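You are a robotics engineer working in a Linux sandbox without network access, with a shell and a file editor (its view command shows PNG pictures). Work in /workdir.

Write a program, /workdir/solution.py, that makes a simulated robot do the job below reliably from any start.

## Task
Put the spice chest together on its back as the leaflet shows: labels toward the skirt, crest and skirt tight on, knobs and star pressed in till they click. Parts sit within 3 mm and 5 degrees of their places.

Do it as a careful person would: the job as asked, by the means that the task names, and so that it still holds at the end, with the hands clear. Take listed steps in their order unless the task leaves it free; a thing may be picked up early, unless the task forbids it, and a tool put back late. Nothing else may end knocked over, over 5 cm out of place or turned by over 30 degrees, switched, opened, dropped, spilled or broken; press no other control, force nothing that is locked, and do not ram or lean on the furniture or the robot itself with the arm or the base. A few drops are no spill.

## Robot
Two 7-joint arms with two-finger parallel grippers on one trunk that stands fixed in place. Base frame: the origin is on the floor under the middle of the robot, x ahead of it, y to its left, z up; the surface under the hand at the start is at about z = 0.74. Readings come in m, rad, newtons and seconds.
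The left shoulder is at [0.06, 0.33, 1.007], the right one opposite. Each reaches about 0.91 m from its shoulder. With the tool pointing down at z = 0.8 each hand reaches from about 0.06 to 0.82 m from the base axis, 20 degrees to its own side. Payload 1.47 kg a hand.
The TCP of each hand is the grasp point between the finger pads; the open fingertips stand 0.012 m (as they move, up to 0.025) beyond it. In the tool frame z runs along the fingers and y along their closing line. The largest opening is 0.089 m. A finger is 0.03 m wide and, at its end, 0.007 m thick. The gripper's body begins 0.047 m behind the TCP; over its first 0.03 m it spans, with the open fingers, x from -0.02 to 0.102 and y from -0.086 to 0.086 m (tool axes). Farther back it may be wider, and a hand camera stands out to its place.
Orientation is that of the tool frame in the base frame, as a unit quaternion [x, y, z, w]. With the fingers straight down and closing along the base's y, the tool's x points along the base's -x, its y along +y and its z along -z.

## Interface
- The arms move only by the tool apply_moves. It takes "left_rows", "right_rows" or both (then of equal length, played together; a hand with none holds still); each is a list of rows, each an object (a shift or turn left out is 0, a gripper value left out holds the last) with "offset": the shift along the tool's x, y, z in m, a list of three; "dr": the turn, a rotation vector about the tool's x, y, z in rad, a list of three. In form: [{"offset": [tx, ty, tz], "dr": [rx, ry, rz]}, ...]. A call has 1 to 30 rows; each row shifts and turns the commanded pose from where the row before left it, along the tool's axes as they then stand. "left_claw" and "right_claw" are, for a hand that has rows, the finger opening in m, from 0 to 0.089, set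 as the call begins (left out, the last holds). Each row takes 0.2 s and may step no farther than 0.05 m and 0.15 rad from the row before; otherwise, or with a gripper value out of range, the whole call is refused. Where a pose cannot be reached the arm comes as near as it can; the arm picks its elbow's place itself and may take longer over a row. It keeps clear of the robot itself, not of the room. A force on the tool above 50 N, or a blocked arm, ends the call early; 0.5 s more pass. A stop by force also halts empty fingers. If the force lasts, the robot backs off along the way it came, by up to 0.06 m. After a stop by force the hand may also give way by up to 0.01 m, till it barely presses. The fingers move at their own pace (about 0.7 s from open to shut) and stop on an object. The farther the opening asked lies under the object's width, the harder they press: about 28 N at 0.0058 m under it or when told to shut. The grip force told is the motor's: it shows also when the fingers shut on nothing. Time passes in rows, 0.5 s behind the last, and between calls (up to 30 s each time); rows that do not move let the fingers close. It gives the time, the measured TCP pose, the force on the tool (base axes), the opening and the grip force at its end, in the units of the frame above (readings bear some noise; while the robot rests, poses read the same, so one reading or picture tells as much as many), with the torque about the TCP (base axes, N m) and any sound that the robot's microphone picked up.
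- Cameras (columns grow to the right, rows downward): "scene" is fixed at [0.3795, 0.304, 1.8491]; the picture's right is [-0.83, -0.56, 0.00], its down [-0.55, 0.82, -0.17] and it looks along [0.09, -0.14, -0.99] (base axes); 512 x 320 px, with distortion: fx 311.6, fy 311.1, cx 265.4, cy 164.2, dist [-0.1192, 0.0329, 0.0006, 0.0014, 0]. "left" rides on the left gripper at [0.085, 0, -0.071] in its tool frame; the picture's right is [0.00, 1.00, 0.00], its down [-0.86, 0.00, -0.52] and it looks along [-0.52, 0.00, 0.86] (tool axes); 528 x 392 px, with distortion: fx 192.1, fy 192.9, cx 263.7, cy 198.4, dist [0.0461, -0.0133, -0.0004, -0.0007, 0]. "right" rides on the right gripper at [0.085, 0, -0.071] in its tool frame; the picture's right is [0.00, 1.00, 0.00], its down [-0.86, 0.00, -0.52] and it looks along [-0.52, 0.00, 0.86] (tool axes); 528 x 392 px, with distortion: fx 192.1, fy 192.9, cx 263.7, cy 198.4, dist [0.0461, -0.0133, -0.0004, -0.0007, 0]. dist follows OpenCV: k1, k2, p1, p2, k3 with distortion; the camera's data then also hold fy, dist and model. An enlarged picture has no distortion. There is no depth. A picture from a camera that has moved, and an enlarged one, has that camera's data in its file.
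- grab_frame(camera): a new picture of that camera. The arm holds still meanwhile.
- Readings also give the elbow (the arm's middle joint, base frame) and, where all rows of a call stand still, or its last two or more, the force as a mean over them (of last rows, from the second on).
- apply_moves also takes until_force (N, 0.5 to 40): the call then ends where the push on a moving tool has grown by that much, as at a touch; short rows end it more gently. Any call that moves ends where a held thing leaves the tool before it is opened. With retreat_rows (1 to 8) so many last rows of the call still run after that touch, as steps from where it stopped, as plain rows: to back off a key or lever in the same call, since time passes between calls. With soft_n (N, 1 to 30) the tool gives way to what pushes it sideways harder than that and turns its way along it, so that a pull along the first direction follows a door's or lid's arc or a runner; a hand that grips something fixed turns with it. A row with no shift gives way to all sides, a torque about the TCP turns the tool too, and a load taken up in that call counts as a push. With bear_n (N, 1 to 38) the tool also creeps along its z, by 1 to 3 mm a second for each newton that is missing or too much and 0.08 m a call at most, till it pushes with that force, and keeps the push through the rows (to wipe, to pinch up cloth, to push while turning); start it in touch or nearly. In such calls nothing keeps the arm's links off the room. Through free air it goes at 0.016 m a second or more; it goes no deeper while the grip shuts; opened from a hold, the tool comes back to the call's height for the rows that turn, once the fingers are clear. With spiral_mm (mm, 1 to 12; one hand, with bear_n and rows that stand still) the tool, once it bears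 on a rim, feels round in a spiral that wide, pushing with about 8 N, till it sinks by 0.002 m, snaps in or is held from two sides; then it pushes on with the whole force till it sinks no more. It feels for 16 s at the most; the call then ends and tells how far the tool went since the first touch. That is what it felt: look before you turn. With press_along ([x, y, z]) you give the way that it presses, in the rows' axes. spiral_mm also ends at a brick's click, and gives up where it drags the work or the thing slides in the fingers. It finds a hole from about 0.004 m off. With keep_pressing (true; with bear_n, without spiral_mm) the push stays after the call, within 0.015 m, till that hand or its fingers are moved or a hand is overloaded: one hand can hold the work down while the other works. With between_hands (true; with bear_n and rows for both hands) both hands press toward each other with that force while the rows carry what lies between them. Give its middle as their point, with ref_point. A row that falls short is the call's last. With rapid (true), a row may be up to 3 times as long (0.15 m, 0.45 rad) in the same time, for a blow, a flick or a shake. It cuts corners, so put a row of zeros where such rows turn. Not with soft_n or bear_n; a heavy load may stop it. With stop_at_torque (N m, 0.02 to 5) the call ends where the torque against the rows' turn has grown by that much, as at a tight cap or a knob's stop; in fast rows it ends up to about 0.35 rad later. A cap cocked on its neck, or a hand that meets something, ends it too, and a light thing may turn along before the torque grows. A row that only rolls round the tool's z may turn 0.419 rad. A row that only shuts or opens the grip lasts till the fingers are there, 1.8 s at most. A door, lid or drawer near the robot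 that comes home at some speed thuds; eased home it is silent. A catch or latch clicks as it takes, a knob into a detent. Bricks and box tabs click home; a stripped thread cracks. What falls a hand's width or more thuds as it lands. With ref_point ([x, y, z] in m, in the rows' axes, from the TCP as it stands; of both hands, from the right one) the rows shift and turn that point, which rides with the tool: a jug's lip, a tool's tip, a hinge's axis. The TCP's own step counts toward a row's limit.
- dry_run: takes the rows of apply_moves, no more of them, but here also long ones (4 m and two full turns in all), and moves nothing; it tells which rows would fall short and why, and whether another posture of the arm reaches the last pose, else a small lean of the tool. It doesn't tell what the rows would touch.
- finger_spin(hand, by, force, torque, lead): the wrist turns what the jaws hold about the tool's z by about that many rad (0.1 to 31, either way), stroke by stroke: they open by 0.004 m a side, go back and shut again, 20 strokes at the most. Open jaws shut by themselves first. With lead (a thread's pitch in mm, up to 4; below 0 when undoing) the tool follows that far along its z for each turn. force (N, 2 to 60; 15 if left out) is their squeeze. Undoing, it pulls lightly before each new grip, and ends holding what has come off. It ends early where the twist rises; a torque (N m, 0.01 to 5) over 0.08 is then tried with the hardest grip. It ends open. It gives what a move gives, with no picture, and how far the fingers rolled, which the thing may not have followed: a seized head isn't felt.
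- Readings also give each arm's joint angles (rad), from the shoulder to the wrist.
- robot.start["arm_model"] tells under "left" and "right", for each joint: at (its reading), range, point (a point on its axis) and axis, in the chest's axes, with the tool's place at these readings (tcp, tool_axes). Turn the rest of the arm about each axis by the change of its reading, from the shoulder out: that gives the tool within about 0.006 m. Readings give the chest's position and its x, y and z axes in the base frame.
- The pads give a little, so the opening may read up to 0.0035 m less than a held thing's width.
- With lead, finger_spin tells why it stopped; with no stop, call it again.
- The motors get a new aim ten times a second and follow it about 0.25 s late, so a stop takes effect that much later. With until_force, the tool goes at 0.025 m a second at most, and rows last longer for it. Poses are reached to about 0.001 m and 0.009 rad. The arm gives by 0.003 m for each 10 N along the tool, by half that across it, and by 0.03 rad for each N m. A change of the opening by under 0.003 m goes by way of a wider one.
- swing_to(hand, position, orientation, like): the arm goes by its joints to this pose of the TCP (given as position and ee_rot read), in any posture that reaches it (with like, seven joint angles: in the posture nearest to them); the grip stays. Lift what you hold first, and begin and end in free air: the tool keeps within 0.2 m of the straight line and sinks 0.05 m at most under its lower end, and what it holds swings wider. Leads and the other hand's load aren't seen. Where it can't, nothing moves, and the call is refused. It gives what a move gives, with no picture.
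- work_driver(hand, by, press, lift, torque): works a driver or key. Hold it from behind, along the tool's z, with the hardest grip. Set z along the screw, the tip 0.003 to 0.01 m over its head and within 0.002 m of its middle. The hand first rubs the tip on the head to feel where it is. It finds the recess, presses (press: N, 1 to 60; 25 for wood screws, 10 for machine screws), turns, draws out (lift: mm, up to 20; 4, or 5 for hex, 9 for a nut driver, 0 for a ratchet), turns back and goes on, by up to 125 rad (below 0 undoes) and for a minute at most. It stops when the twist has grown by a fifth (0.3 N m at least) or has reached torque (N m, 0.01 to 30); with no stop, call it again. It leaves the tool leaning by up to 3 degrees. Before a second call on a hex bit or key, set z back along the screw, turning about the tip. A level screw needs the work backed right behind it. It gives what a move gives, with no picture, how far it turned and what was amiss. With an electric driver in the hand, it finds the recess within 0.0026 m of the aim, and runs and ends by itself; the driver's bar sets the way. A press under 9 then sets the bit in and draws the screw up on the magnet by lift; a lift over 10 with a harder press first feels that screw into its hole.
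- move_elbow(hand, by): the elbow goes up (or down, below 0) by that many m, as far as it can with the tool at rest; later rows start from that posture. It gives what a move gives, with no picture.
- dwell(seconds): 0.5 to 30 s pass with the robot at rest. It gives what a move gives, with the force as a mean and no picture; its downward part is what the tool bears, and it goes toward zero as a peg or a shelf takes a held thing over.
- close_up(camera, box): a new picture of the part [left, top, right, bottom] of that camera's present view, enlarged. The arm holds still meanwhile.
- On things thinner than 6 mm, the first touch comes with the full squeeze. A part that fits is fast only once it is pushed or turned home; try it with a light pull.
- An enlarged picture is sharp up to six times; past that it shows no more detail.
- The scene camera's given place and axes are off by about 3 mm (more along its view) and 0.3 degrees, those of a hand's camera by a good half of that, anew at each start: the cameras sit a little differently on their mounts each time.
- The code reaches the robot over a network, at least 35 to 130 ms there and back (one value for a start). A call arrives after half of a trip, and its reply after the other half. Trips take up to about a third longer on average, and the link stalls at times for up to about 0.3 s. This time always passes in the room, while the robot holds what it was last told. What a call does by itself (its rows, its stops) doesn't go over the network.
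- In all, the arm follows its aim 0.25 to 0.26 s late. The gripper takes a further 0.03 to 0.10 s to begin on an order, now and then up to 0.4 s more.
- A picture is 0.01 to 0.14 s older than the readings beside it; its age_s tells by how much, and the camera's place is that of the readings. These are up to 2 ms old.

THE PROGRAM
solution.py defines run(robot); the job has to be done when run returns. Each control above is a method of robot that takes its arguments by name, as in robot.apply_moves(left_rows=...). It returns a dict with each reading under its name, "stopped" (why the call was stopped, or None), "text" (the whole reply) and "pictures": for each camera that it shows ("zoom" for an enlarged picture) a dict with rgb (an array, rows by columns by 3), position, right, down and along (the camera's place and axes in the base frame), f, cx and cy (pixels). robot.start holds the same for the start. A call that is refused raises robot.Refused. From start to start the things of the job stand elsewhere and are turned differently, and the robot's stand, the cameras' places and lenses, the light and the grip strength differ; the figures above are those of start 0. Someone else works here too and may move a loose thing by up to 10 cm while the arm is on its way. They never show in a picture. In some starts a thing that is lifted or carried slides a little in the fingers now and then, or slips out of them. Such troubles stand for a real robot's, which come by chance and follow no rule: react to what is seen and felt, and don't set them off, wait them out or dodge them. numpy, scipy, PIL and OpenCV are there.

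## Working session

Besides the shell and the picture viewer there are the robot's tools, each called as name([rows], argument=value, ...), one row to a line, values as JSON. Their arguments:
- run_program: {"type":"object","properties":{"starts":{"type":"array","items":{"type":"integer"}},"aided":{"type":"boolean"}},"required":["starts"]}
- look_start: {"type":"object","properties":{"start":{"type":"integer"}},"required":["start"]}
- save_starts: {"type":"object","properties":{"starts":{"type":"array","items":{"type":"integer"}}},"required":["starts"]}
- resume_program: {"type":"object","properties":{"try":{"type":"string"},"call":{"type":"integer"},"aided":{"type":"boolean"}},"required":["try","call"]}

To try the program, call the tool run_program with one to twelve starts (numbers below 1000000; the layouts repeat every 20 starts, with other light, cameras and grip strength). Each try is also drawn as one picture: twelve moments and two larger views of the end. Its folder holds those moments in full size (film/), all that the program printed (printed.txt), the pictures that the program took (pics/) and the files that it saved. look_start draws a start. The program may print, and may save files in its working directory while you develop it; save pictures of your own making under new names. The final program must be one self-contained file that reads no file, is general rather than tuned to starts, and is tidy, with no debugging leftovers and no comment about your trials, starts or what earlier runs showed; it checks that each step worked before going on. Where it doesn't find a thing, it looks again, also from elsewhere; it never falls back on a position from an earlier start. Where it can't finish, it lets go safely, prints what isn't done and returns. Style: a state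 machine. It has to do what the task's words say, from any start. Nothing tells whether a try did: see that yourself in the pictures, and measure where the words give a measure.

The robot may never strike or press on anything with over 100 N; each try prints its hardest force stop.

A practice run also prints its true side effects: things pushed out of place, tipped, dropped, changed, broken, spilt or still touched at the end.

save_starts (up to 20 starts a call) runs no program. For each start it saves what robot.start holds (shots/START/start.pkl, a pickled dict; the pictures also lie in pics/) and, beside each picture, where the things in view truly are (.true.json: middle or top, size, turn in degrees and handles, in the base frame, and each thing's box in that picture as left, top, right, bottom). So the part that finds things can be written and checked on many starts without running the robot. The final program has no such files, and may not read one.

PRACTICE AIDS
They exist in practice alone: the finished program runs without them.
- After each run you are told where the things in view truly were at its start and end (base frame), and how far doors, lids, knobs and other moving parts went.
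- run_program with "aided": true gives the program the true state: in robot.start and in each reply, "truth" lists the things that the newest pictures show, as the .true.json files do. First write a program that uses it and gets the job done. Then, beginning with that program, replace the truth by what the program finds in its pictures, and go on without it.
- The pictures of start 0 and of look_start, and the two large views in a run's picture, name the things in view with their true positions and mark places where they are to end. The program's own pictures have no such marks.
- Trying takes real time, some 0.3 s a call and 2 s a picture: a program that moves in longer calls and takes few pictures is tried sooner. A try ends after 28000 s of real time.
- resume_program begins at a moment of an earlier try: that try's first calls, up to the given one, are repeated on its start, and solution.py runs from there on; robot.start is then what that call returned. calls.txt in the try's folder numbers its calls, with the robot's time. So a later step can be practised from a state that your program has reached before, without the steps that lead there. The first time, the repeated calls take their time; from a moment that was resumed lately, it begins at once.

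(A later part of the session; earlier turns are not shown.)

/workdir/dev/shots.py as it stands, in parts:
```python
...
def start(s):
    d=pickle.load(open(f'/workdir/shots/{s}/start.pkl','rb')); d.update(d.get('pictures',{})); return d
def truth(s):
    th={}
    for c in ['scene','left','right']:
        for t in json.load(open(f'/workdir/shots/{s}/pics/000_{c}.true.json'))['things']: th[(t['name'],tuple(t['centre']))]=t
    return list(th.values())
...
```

```bash
cd /workdir && for f in build.py dbg.py tail.py e4.py x0.py x1.py vt.py mont.py shots.py; do echo "#### $f"; cat dev/$f; done; ls runs; du -sh runs shots; df -h . | tail -1
```

```text
#### build.py
"""build.py [extra files...]: concatenates src/*.py (and dev extras) into solution.py; lib() imports them"""
import glob,sys,types
def text(extra=()):
    return ''.join(open(f).read() for f in sorted(glob.glob('/workdir/src/*.py')))+''.join('\n'+open('/workdir/dev/'+f).read() for f in extra)
if __name__=='__main__':
    open('/workdir/solution.py','w').write(text(sys.argv[1:])); open('/workdir/dev/lib.py','w').write(text())
#### dbg.py
# ---- development instrumentation (not part of the final program)
import pickle as _pk, time as _tm
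_LOG=open('log.txt','w'); _T0=_tm.time(); _N=[0,0.0,0]
def log(*a): print(f'[{_N[1]:6.1f} c{_N[2]}]',*[np.round(x*1.0,2).tolist() if isinstance(x,(np.ndarray,float,np.floating)) else x for x in a],file=_LOG,flush=True)
_call=Rig.call
def _logged(self,control,**k):
    r=_call(self,control,**k); _N[1]=r['time']; _N[2]+=1
    extra=[l for l in r['text'].split('\n') if l.strip() and not l.startswith(('time','left_','right_','chest','left joints','right joints'))]
    if r['stopped'] or extra:
        h='left' if 'left_rows' in k or k.get('hand')=='left' else 'right'
        log('   reply',control,r['stopped'],[e[:150] for e in extra if not r['stopped'] or r['stopped'] not in e],'F',r[h+'_ft_force'],'T',r[h+'_torque'],'w',r[h+'_grip_width'])
    return r
Rig.call=_logged
_view=Arm.view
def _saved(self,picture):
    v=_view(self,picture); _N[0]+=1; _N[2]+=1; v.id=_N[0]
    d=dict(picture); d['rgb']=cv2.imencode('.png',picture['rgb'])[1]; d['cam']=self.side; d['lens']=(self.lens.error,self.lens.table)
    d['state']={a.side+k:x for a in self.rig.arms for k,x in (('_grip_width',a.width),('_position',a.tool[:3,3]),('_ee_rot',Rotation.from_matrix(a.tool[:3,:3]).as_quat()))}
    _pk.dump(d,open(f'v{_N[0]:03d}.pkl','wb')); return v
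Arm.view=_saved
#### tail.py
_run=run
def run(robot):
    import traceback
    try: _run(robot)
    except Exception: log('CRASH',traceback.format_exc()); print('CRASH, see log')
    log('cpu',_tm.process_time(),'wall',_tm.time()-_T0)
#### e4.py
def camera_over(x,y,z,yaw): return shift(x,y,z)@turn(Z,yaw*DEG)@DOWN@shift(-0.085,0,0.07)
SURVEY={'left':[(.36,.46,1.10,-135),(.55,.22,1.06,-90),(.66,.42,1.04,0),(.54,.50,1.08,80),(.42,.20,1.06,125)],
        'right':[(.36,-.22,1.08,165),(.60,.04,1.06,90),(.70,-.14,1.04,0),(.58,-.38,1.06,-80),(.46,-.10,1.06,-125)]}
def run(robot):
    rig=Rig(robot)
    def go(arm,T):
        q,ok=arm.chain.solve(T[None]); log(arm.side,ok,q[0],arm.swing(T,q[0]))
    for arm in rig.arms:
        V=[]
        for p in SURVEY[arm.side]:
            go(arm,camera_over(*p)); V.append(arm.look())
        t=_tm.time(); ok=calibrate(arm.lens,V); log(ok,untwist(arm.lens.error)*1000,arm.lens.table,_tm.time()-t)
        s=1 if arm.side=='left' else -1
        go(arm,shift(.30,.50*s,1.10)@turn(Z,40*DEG*s)@DOWN)
#### x0.py
# helpers for hand-coded experiments
def camera_over(x,y,z,yaw): return shift(x,y,z)@turn(Z,yaw*DEG)@DOWN@shift(-0.085,0,0.07)
SURVEY={'left':[(.36,.46,1.10,-135),(.55,.22,1.06,-90),(.66,.42,1.04,0),(.54,.50,1.08,80),(.42,.20,1.06,125)],
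        'right':[(.36,-.22,1.08,165),(.60,.04,1.06,90),(.70,-.14,1.04,0),(.58,-.38,1.06,-80),(.46,-.10,1.06,-125)]}
def go(arm,T):
    q,ok=arm.chain.solve(T[None])
    if not ok[0]: log('IK BAD',T[:3,3],q[0])
    if not arm.swing(T,q[0]): log('refused'); raise Setback('refused')
def travel(arm,T,h=0.90):
    if arm.tool[2,3]<h-0.005: arm.glide(raised(arm.tool,h-arm.tool[2,3]))
    go(arm,raised(T,max(0,h-T[2,3])))
    if T[2,3]<h: arm.glide(T)
def flat(x,y,yaw,z=TABLE): return shift(x,y,z)@turn(Z,yaw*DEG)
def show(T): return np.r_[T[:3,3]*1000,np.arctan2(T[1,0],T[0,0])/DEG,lean(T)/DEG]
FLAT=np.array([5,5,.3,.1,.1,50])*MM
def refine(arm,shape,frame,others=(),view=None,axes=np.eye(3),slack=FLAT,name=''):
    v=view or arm.look(place(frame,shape.corners))
    f=fit_edges(shape,frame,[Sight(v,list(others))],axes,slack)
    log('fit',name,v.id,show(f.frame),'moved',untwist(inverse(frame)@f.frame)*1000,f.outline,f.colour)
    return f.frame
def inhand(arm,shape,hold,view,others=()):
    return inverse(arm.tool)@refine(arm,shape,arm.tool@hold,others,view,arm.tool[:3,:3],np.array([3,.7,2,10,40,15])*MM,'held')
def grip_at(x,y,tipz,width,yaw): return shift(x,y,tipz+fingertip(width))@turn(Z,yaw*DEG)@DOWN
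def cal(arm):
    V=[]
    for p in SURVEY[arm.side]:
        go(arm,camera_over(*p)); V.append(arm.look())
    log(calibrate(arm.lens,V),untwist(arm.lens.error)*1000); return V
CASE=case_shape(); LONG=long_divider_shape(); SHORT=short_divider_shape(); CREST=board_shape(CREST_OUTLINE,[hole(0,28.5,16,5)]); SKIRT=board_shape(SKIRT_OUTLINE)
KNOB=knob_shape()
def pick(arm,shape,frame,G,opening,hover=.07,others=()):
    travel(arm,raised(frame@G,hover)); arm.grip(opening)
    frame=refine(arm,shape,frame,others)
    arm.glide(raised(frame@G,hover*.5))
    log('desc',arm.feel(frame@G,6),untwist(inverse(frame@G)@arm.tool)*1000)
    arm.grip(0); log('width',arm.width*1000,arm.force)
    hold=inverse(arm.tool)@frame
    arm.glide(raised(arm.tool,.08),.1); log('F',arm.force)
    return inhand(arm,shape,inverse(G),arm.look(place(arm.tool@inverse(G),shape.corners)),others)
def bring(arm,shape,hold,case,seat,height,others=()):
    travel(arm,raised(case@seat@inverse(hold),height+.012))
    for k in range(2):
        v=arm.look()
        hold=inhand(arm,shape,hold,v,[(CASE,case)])
        case=refine(arm,CASE,case,[(shape,arm.tool@hold)]+[(s,case@f) for s,f in others],v,name='case')
        log('err',untwist(inverse(case@seat)@arm.tool@hold)*1000)
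        if k==0: arm.glide(raised(case@seat@inverse(hold),height))
    return hold,case
import os
START=int(os.getcwd().split('start')[-1])
STAR=star_shape(); STILL=[{'offset':[0,0,0]}]
def true_frame(rig,name,near):
    r=rig.robot.grab_frame(camera='left'); T=[t for t in r['truth'] if name in t['name']]
    t=min(T,key=lambda t:np.hypot(t['centre'][0]-near[0,3],t['centre'][1]-near[1,3]))
    F=flat(t['centre'][0],t['centre'][1],t['yaw'],near[2,3])
    return F@shift(y={'crest':-.0228,'skirt':-.0125}.get(name,0))
def pick(arm,shape,frame,G,opening,hover=.05,name='?'):
    for k in range(2):
        travel(arm,raised(frame@G,hover)); arm.grip(opening)
        frame=refine(arm,shape,frame)
        arm.glide(raised(frame@G,hover*.6))
        hit=arm.feel(frame@G,6); hold=inverse(arm.tool)@frame
        if not hit: arm.grip(0)
        log('width',arm.width*1000,hit)
        arm.glide(raised(arm.tool,.08),.1)
        if not hit and .003<arm.width<opening-.003: break
        arm.glide(raised(arm.tool,.08)); frame=true_frame(arm.rig,name,frame)
    hold[1,3]=inverse(G)[1,3]
    refine(arm,shape,arm.tool@hold,(),arm.look(place(arm.tool@hold,shape.corners)),arm.tool[:3,:3],np.array([3,.7,2,10,40,15])*MM,'held')
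    return hold
def bring(arm,shape,hold,case,seat,height,others=()):
    travel(arm,raised(case@seat@inverse(hold),height+.012))
    v=arm.look()
    case=refine(arm,CASE,case,[(shape,arm.tool@hold)]+[(s,case@f) for s,f in others],v,name='case')
    arm.glide(raised(case@seat@inverse(hold),height)); log('err',untwist(inverse(case@seat)@arm.tool@hold)*1000)
    return case
def say(tag,arm,T): log(tag,'at',untwist(inverse(T)@arm.tool)*1000,'F',arm.force,'T',arm.torque,'w',arm.width*1000)
def path_rows(arm,offsets):
    steps=np.diff(np.r_[[np.zeros(3)],offsets],axis=0)@arm.tool[:3,:3]
    return [{'offset':s.tolist()} for s in steps]
def wiggle(arm,radius,depth=.003):
    k=np.arange(1,15); a=k*2*np.pi/6; r=radius*np.minimum(1,(14-k)/7)
    return arm.play(path_rows(arm,np.c_[r*np.cos(a),r*np.sin(a),-depth*(.3+.7*k/14)]),until_force=20)
def settle(arm,T,n=4):
    for k in range(n):
        arm.glide(raised(T,(n-1-k)*.002)); e=(arm.tool[:3,3]-T[:3,3])*1000; log('  settle',e)
def sink(arm,To,T,extra=-.002):
    for radius in (0,.002,.002,.003):
        if radius: wiggle(arm,radius); say('wiggled',arm,T)
        hit=arm.feel(raised(arm.tool,To[2,3]+extra-arm.tool[2,3]),6); say(f'sink {hit}',arm,T)
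        if arm.tool[2,3]<To[2,3]+extra+.0045: return True
def bring(arm,shape,hold,case,seat,height,others=()):
    travel(arm,raised(case@seat@inverse(hold),height+.016))
    v=arm.look()
    case=refine(arm,CASE,case,[(shape,arm.tool@hold)]+[(s,case@f) for s,f in others],v,name='case')
    settle(arm,raised(case@seat@inverse(hold),height),3); log('err',untwist(inverse(case@seat)@arm.tool@hold)*1000)
    return case
def top_press(L,top,yaw):
    L.grip(0); P=top@grip_at(0,0,0,0,yaw); L.glide(raised(P,.006)); hit=L.feel(raised(P,-.004),3); say(f'top {hit}',L,P)
    for k in range(10):
        r=L.play(path_rows(L,[[0,0,-.001]])+STILL*2); say('press',L,P)
        if 'snap' in r['text'] or L.force[2]>30: break
    L.glide(raised(L.tool,.06)); L.look()
def rock(arm,frame,size,half):
    k=np.arange(1,25); wave=np.sin(k*np.pi/4); mid=(k>8)&(k<=16)
    m=np.zeros((24,6)); m[:,0]=.7*size*np.sin(k*np.pi/6); m[:,1]=size*wave*~mid; m[:,5]=min(1.2*size/half,.07)*wave*mid
    path=about(frame[:3,3],frame[:3,:3],m)@arm.aim
    return arm.play(np.r_[path,path[-1:],path[-1:]],until_force=20)
def sink(arm,hold,T,mouth,half,stop=0):
    still=lambda P:np.r_[P,P[-1:],P[-1:]]
    at=lambda h:raised(arm.aim,T[2,3]+h-arm.aim[2,3])
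    arm.play(still(arm.line(at(mouth+.002),.02)),until_force=8); F,M=arm.force,arm.torque; say('mouth',arm,T); log('track',untwist(inverse(arm.aim)@arm.tool)*1000)
    caught=lambda:arm.force[2]-F[2]>2.0 or norm((arm.torque-M)[:2])>.11
    tries=0
    for depth in (.0025,.005,.008):
        if mouth-depth<stop: break
        arm.play(still(arm.line(at(mouth-depth),.01)),until_force=20); say(f'step {depth}',arm,T)
        while caught():
            if tries==4: return False
            rock(arm,arm.aim@hold,(.0025,.003,.0035,.004)[tries],half); tries+=1; say('rocked',arm,T)
    hit=arm.feel(at(stop-.001),8); say(f'home {hit}',arm,T); return True
def bring(arm,shape,hold,case,seat,height,others=()):
    travel(arm,raised(case@seat@inverse(hold),height+.02))
    for k in range(2):
        v=arm.look(); near=case
        f=fit_edges(CASE,case,[Sight(v,[(shape,arm.tool@hold)]+[(s,case@f) for s,f in others])],np.eye(3),FLAT); case=f.frame
        if f.outline>.5: break
        log('CASE MOVED'); arm.glide(raised(arm.aim,.1)); case=true_frame(arm.rig,'case',case); arm.glide(raised(case@seat@inverse(hold),height+.1)); arm.glide(raised(arm.aim,-.08))
    arm.glide(raised(case@seat@inverse(hold),height),.03); return case
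#### x1.py
def run(robot):
    rig=Rig(robot); L=rig.left; R=rig.right
    go(R,shift(.30,-.50,1.10)@turn(Z,-40*DEG)@DOWN)
    cal(L)
    case=flat(.602,.191,97); done=[]
    BROWN=drawer_shape('brown'); brown=flat(.551,-.086,-177)
    offs={14:[(0,0,0),(0,0,0),(0,0,0),(0,0,0)],74:[(0,1.3,0),(1.2,1.0,0),(-1.5,-.8,0),(1.5,1.5,0)],94:[(1,0,14),(0,-1,20),(1,0,-20),(-1,1,20)],114:[(0,0,0),(-.7,0,0),(0,.7,0),(0,-1.5,0)]}[START]
    for (shape,frame,seat,G,half,w,stop),off in zip(((LONG,flat(.704,.485,-90,.748),shift(z=.006)@turn(Z,np.pi),grip_at(0,0,.026,.006,0),.094,.006,0),
                        (SHORT,flat(.66,.485,-90,.748),shift(GROOVE,0,.006)@turn(Z,-90*DEG),grip_at(.025,0,.026,.006,0),.053,.006,0),
                        (SHORT,flat(.616,.485,-90,.748),shift(-GROOVE,0,.006)@turn(Z,-90*DEG),grip_at(-.025,0,.026,.006,0),.053,.006,0),
                        (BROWN,brown,shift(CELL_X,-CELL_Y,.006),grip_at(0,0,.057,.050,180),.035,.05,.014)),offs):
        hold=pick(L,shape,frame,G,w+.016,name='brown' if shape is BROWN else 'divider'); log('OFF',off)
        O=shift(off[0]*MM,off[1]*MM)@turn(Z,off[2]*MM)
        case=bring(L,shape,hold,case,seat@O,.064,done)
        if not sink(L,hold,case@seat@inverse(hold),.056,half,stop): log('FAILED'); L.look(); return
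        L.grip(w+.008); L.glide(raised(L.aim,.07))
        v=L.look(); case=refine(L,CASE,case,[(s,case@f) for s,f in done+[(shape,seat)]],v); refine(L,shape,case@seat,[(CASE,case)],v,slack=np.array([1,1,3,10,10,10])*MM,name='seated'); done.append((shape,seat))
#### vt.py
from lib import *
import pickle,time,glob,cv2
from mont import load,mont
from shots import start,truth,div
HB={}
def hand_body(w):
    k=round(w,3)
    if k not in HB: HB[k]=Body(finger_solids(k)+palm_solids())
    return HB[k]
def views_of(run,ids,lens):
    V=[]
    for i in ids:
        d=load(run,i); s=d['state']; rb=[(hand_body(s[h+'_grip_width']),pose(s[h+'_position'],Rotation.from_quat(s[h+'_ee_rot']).as_matrix())) for h in ('left','right')]
        v=View(d,lens[d['cam']],rb); v.id=i; v.cam=d['cam']; V.append(v)
    return V
def draw(im,view,shape,frame,others=(),col=(255,0,0),k=1):
    p=Sight(view,list(others)).edge_profiles(shape,frame,.002)
    if p is None: return im
    uv,ins=view.project(p[1])
    for (u,v),o in zip(uv,p[5]): cv2.circle(im,(int((u*k+(k-1)/2)*16),int((v*k+(k-1)/2)*16)),14,col if o else (0,255,255),-1,cv2.LINE_AA,4)
    return im
def big(view,k=1,gamma=0.7):
    im=(255*(view.rgb/255.)**gamma).astype(np.uint8)
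    return cv2.resize(im,None,fx=k,fy=k,interpolation=cv2.INTER_CUBIC)
PAINT=np.array([(90,140,190),(20,20,20),(220,160,80),(255,0,0),(255,255,0),(0,200,0),(0,0,255),(255,240,200),(120,60,20),(255,255,255),(255,0,255)],np.uint8)
def classes(view):
    a=AGREEMENT[view.bins()][...,:-1]; c=a.argmax(-1); c[a.max(-1)<0.2]=len(PAINT)-1; return PAINT[c]
def learn(lens,V):
    for h in lens:
        for tol in (0.15,0.08,0.05):
            lens[h].table=np.median(np.concatenate([v.table_tones(lens[h].table,tol) for v in V if v.cam==h]),0)
CREST=[(0,55.5),(5,55),(10,53.7),(20,49),(40,35),(50,29),(60,25),(68,24),(80,26.3),(102.6,31.2)]
SKIRT=[(0,32.7),(5,31.3),(15,24.5),(20,22),(27,21),(40,22.3),(60,26.5),(80,32),(92,34.3),(102.6,35)]
def true_pose(t):
    n=t['name']; T=shift(t['centre'][0],t['centre'][1],TABLE)@turn(Z,t['yaw']*DEG)
    if 'divider' in n: T=raised(T,.008)
    if 'crest' in n: T=T@shift(y=-.0228)
    if 'skirt' in n: T=T@shift(y=-.0125)
    return T
#### mont.py
import sys,pickle,cv2,numpy as np
def load(run,i):
    d=pickle.load(open(f'{run}/v{i:03d}.pkl','rb'))
    if d['rgb'].ndim<3: d['rgb']=cv2.imdecode(d['rgb'],1)
    return d
def mont(ims,cols,out='/tmp/a.png',scale=1.0,gamma=1.0,labels=None):
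    H=max(i.shape[0] for i in ims);W=max(i.shape[1] for i in ims);o=[]
    for k,im in enumerate(ims):
        c=np.zeros((H,W,3),np.uint8);c[:im.shape[0],:im.shape[1]]=(255*(im/255.)**gamma).astype(np.uint8)
        c=cv2.resize(c,None,fx=scale,fy=scale,interpolation=cv2.INTER_CUBIC if scale>1 else cv2.INTER_AREA)
        if labels: cv2.putText(c,str(labels[k]),(4,16),0,0.5,(255,255,0),1)
        o.append(c)
    while len(o)%cols:o.append(o[0]*0)
    cv2.imwrite(out,np.vstack([np.hstack(o[i:i+cols]) for i in range(0,len(o),cols)])[:,:,::-1])
if __name__=='__main__':
    run=sys.argv[1];ids=[int(a) for a in sys.argv[2].split(',')]
    mont([load(run,i)['rgb'] for i in ids],int(sys.argv[3]),sys.argv[6] if len(sys.argv)>6 else '/tmp/a.png',float(sys.argv[4]),float(sys.argv[5]),ids)
#### shots.py
from vis0 import *
import json
def start(s):
    d=pickle.load(open(f'/workdir/shots/{s}/start.pkl','rb')); d.update(d.get('pictures',{})); return d
def truth(s):
    th={}
    for c in ['scene','left','right']:
        for t in json.load(open(f'/workdir/shots/{s}/pics/000_{c}.true.json'))['things']: th[(t['name'],tuple(t['centre']))]=t
    return list(th.values())
def div(s):
    c=[t for t in truth(s) if t['name'].startswith('long')][0]['centre']; return np.array([c[0],c[1],0])
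def tri(rays):
    A=sum(np.eye(3)-np.outer(d,d)/(d@d) for p,d in rays); b=sum((np.eye(3)-np.outer(d,d)/(d@d))@p for p,d in rays); return np.linalg.solve(A,b)
002_start4
003_start4
004_start4
005_start0
005_start11
005_start15
005_start2
006_start14
008_start14
009_start14
010_start14
010_start34
010_start54
011_start14
011_start34
011_start54
012_start114
012_start14
012_start74
012_start94
391M	runs
49M	shots
/dev/vda        252G  1.9G   80G   3% /
```

View /workdir/start0/pics/000_scene.png

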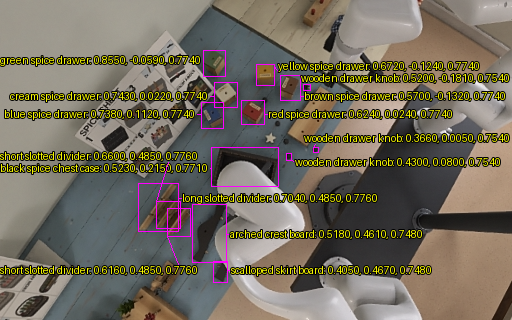

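```bash
cd /workdir && cat >> dev/dbg.py <<'E'
class _Spy:
    """records the truth of aided runs beside the views"""
    def __init__(s,r): s._r=r; s.start=r.start; s.Refused=r.Refused; _pk.dump({k:v for k,v in r.start.items()},open('start.pkl','wb'))
    def __getattr__(s,n):
        f=getattr(s._r,n)
        def g(**k):
            r=f(**k)
            if 'truth' in r and r.get('pictures'): _TRUTH[0]=r['truth']
            return r
        return g
_TRUTH=[None]
E
sed -i "s/d\['cam'\]=self.side;/d['cam']=self.side; d['truth']=_TRUTH[0]; d['time']=_N[1];/" dev/dbg.py
sed -i "s/try: _run(robot)/try: _run(_Spy(robot))/" dev/tail.py
python dev/build.py dbg.py e4.py tail.py
cd dev && python - <<'E'
from shots import *
import matplotlib
E
python - <<'E'
import sys; sys.path.insert(0,'/workdir/dev')
from shots import *
import cv2,numpy as np
ims=[]
for s in range(20):
    im=np.full((400,300,3),255,np.uint8)
    P=lambda x,y:(int((x-0.15)*330),int((0.68-y)*330))
    for t in truth(s):
        c=t['centre']; sz=t['size']; a=np.radians(t['yaw']); R=np.array([[np.cos(a),-np.sin(a)],[np.sin(a),np.cos(a)]])
        pts=np.array([[-1,-1],[1,-1],[1,1],[-1,1]])*np.array(sz[:2])/2@R.T+c[:2]
        n=t['name']; col=(0,0,0)
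        for k,v in dict(red=(0,0,255),yellow=(0,200,255),green=(0,160,0),blue=(255,0,0),cream=(150,200,220),brown=(20,60,120),crest=(200,0,200),skirt=(200,120,200),divider=(60,140,200)).items():
            if k in n: col=v
        cv2.polylines(im,[np.array([P(*p) for p in pts])],True,col,1)
    for y in (.33,-.33): cv2.circle(im,P(.06,y),int(.72*330),(200,200,200),1)
    cv2.putText(im,str(s),(4,16),0,.5,(0,0,0),1); cv2.rectangle(im,(0,0),(299,399),(0,0,0),1)
    ims.append(im)
cv2.imwrite('/tmp/a.png',np.vstack([np.hstack(ims[i:i+7]+[ims[0]*0]*(7-len(ims[i:i+7]))) for i in range(0,20,7)]))
E
```

```text
Traceback (most recent call last):
  File "<stdin>", line 2, in <module>
ModuleNotFoundError: No module named 'matplotlib'
```

View /tmp/a.png

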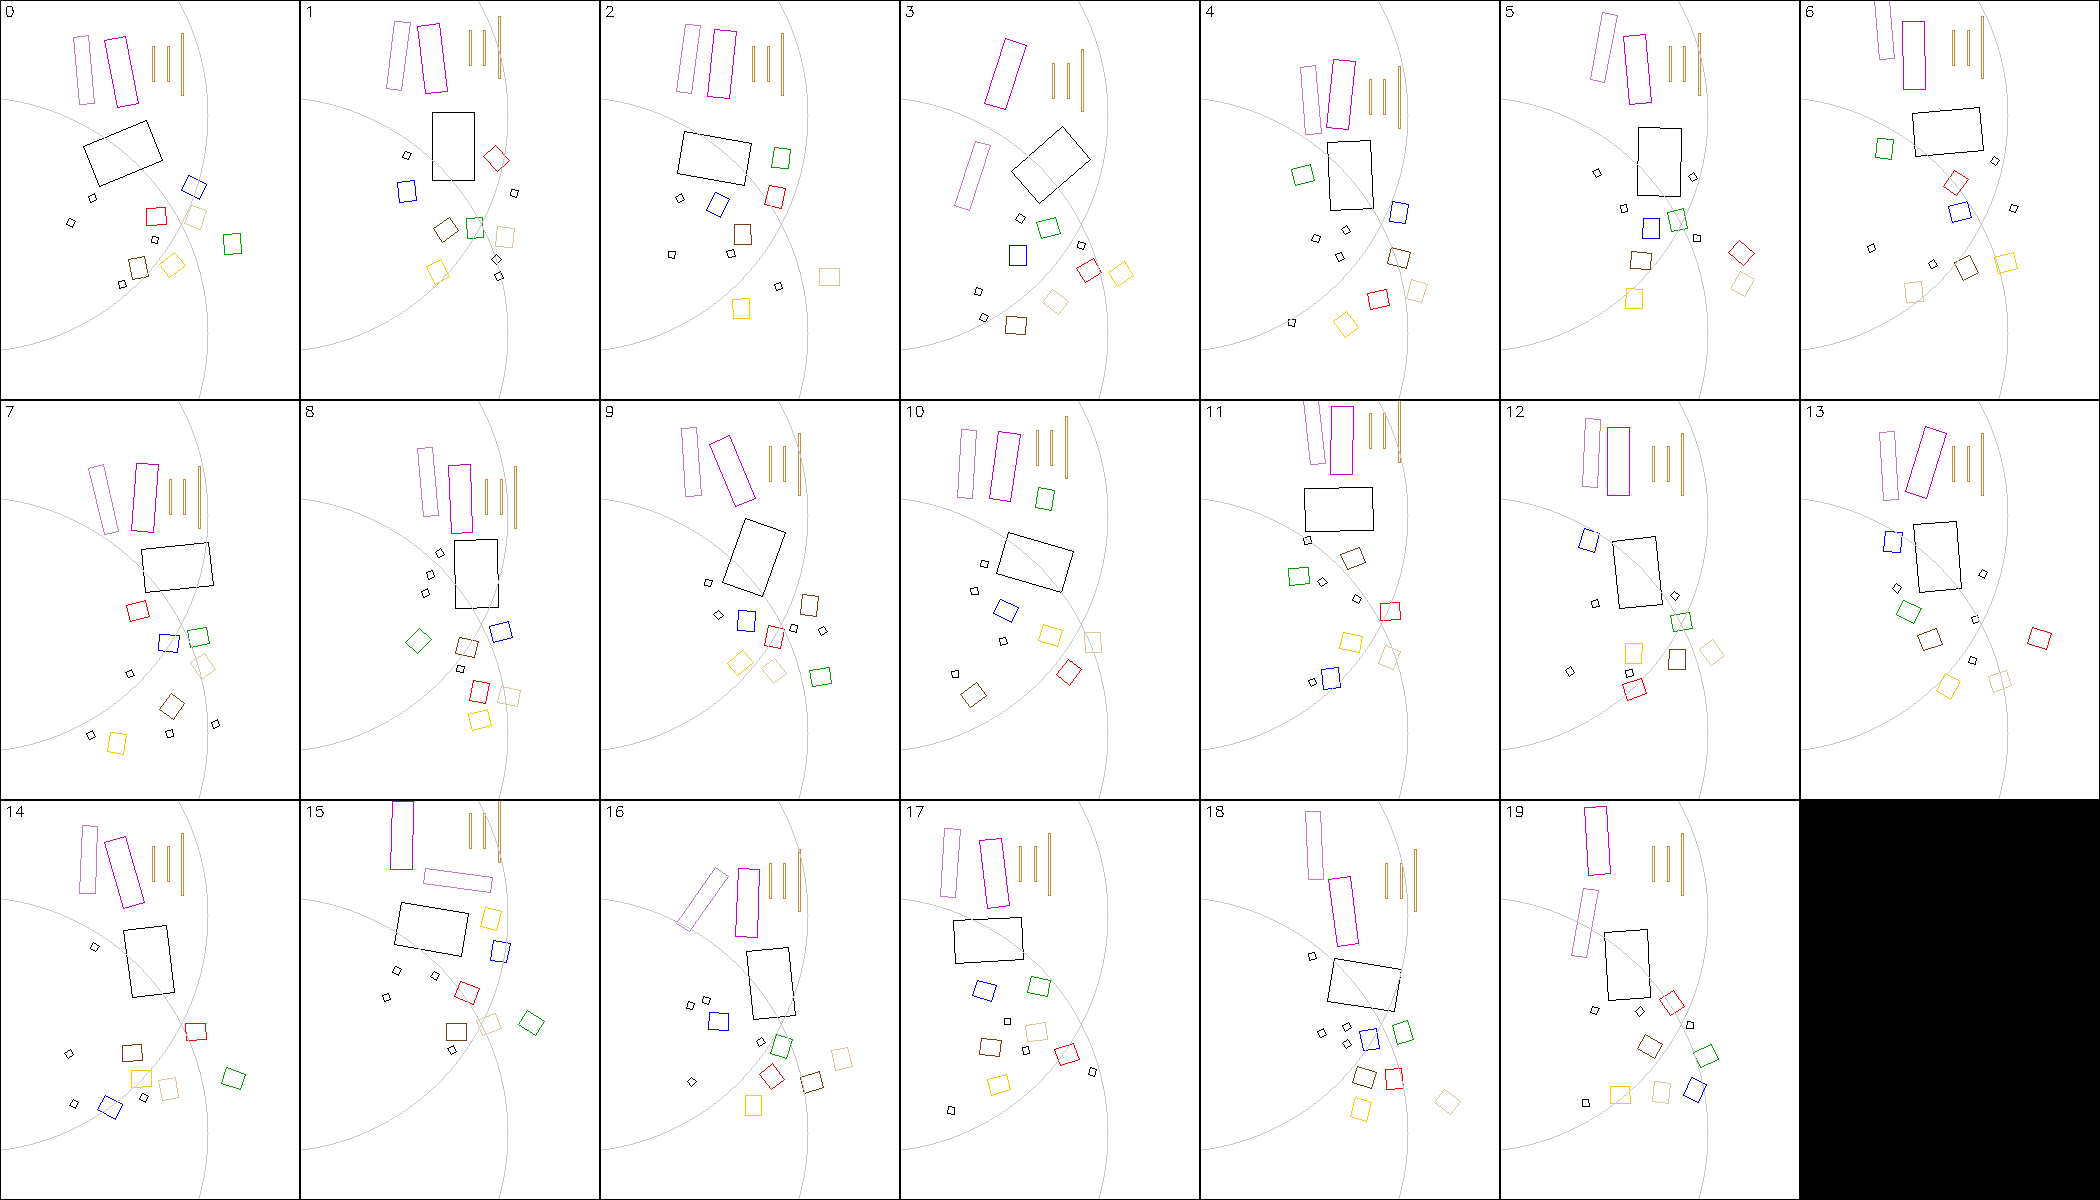

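run_program(starts=[0], aided=true)

```text
start 0: the program ran to its end; ended at 35 s after 22 calls; force stops 0; side effects: none; picture: runs/013_start0/film.png
truly, at the start (base frame, m): black spice chest case middle [0.523, 0.215, 0.771], turned 22.0 degrees; long slotted divider middle [0.704, 0.485, 0.776], turned -90.0 degrees; short slotted divider middle [0.616, 0.485, 0.776], turned -90.0 degrees; short slotted divider middle [0.66, 0.485, 0.776], turned -90.0 degrees; red spice drawer middle [0.624, 0.024, 0.774], turned 3.0 degrees; yellow spice drawer middle [0.672, -0.124, 0.774], turned -142.0 degrees; green spice drawer middle [0.855, -0.059, 0.774], turned -87.0 degrees; blue spice drawer middle [0.738, 0.112, 0.774], turned 154.0 degrees; cream spice drawer middle [0.743, 0.022, 0.774], turned 71.0 degrees; brown spice drawer middle [0.57, -0.132, 0.774], turned 101.0 degrees; arched crest board middle [0.518, 0.461, 0.748], turned -79.0 degrees; scalloped skirt board middle [0.405, 0.467, 0.748], turned 95.0 degrees; wooden drawer knob middle [0.52, -0.181, 0.754], turned -78.0 degrees; wooden drawer knob middle [0.366, 0.005, 0.754], turned -115.0 degrees; wooden drawer knob middle [0.62, -0.047, 0.754], turned 170.0 degrees; wooden drawer knob middle [0.43, 0.08, 0.754], turned 111.0 degrees
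truly, at the end (base frame, m): black spice chest case middle [0.523, 0.215, 0.771], turned 22.0 degrees; long slotted divider middle [0.704, 0.485, 0.776], turned -90.0 degrees; short slotted divider middle [0.616, 0.485, 0.776], turned -90.0 degrees; short slotted divider middle [0.66, 0.485, 0.776], turned -90.0 degrees; red spice drawer middle [0.624, 0.024, 0.774], turned 3.0 degrees; yellow spice drawer middle [0.672, -0.124, 0.774], turned -142.0 degrees; green spice drawer middle [0.855, -0.059, 0.774], turned -87.0 degrees; blue spice drawer middle [0.738, 0.112, 0.774], turned 154.0 degrees; cream spice drawer middle [0.743, 0.022, 0.774], turned 71.0 degrees; brown spice drawer middle [0.57, -0.132, 0.774], turned 101.0 degrees; arched crest board middle [0.518, 0.461, 0.748], turned -79.0 degrees; scalloped skirt board middle [0.405, 0.467, 0.748], turned 95.0 degrees; wooden drawer knob middle [0.52, -0.181, 0.754], turned -78.0 degrees; wooden drawer knob middle [0.366, 0.005, 0.754], turned -115.0 degrees; wooden drawer knob middle [0.62, -0.047, 0.754], turned 170.0 degrees; wooden drawer knob middle [0.43, 0.08, 0.754], turned 111.0 degrees
```

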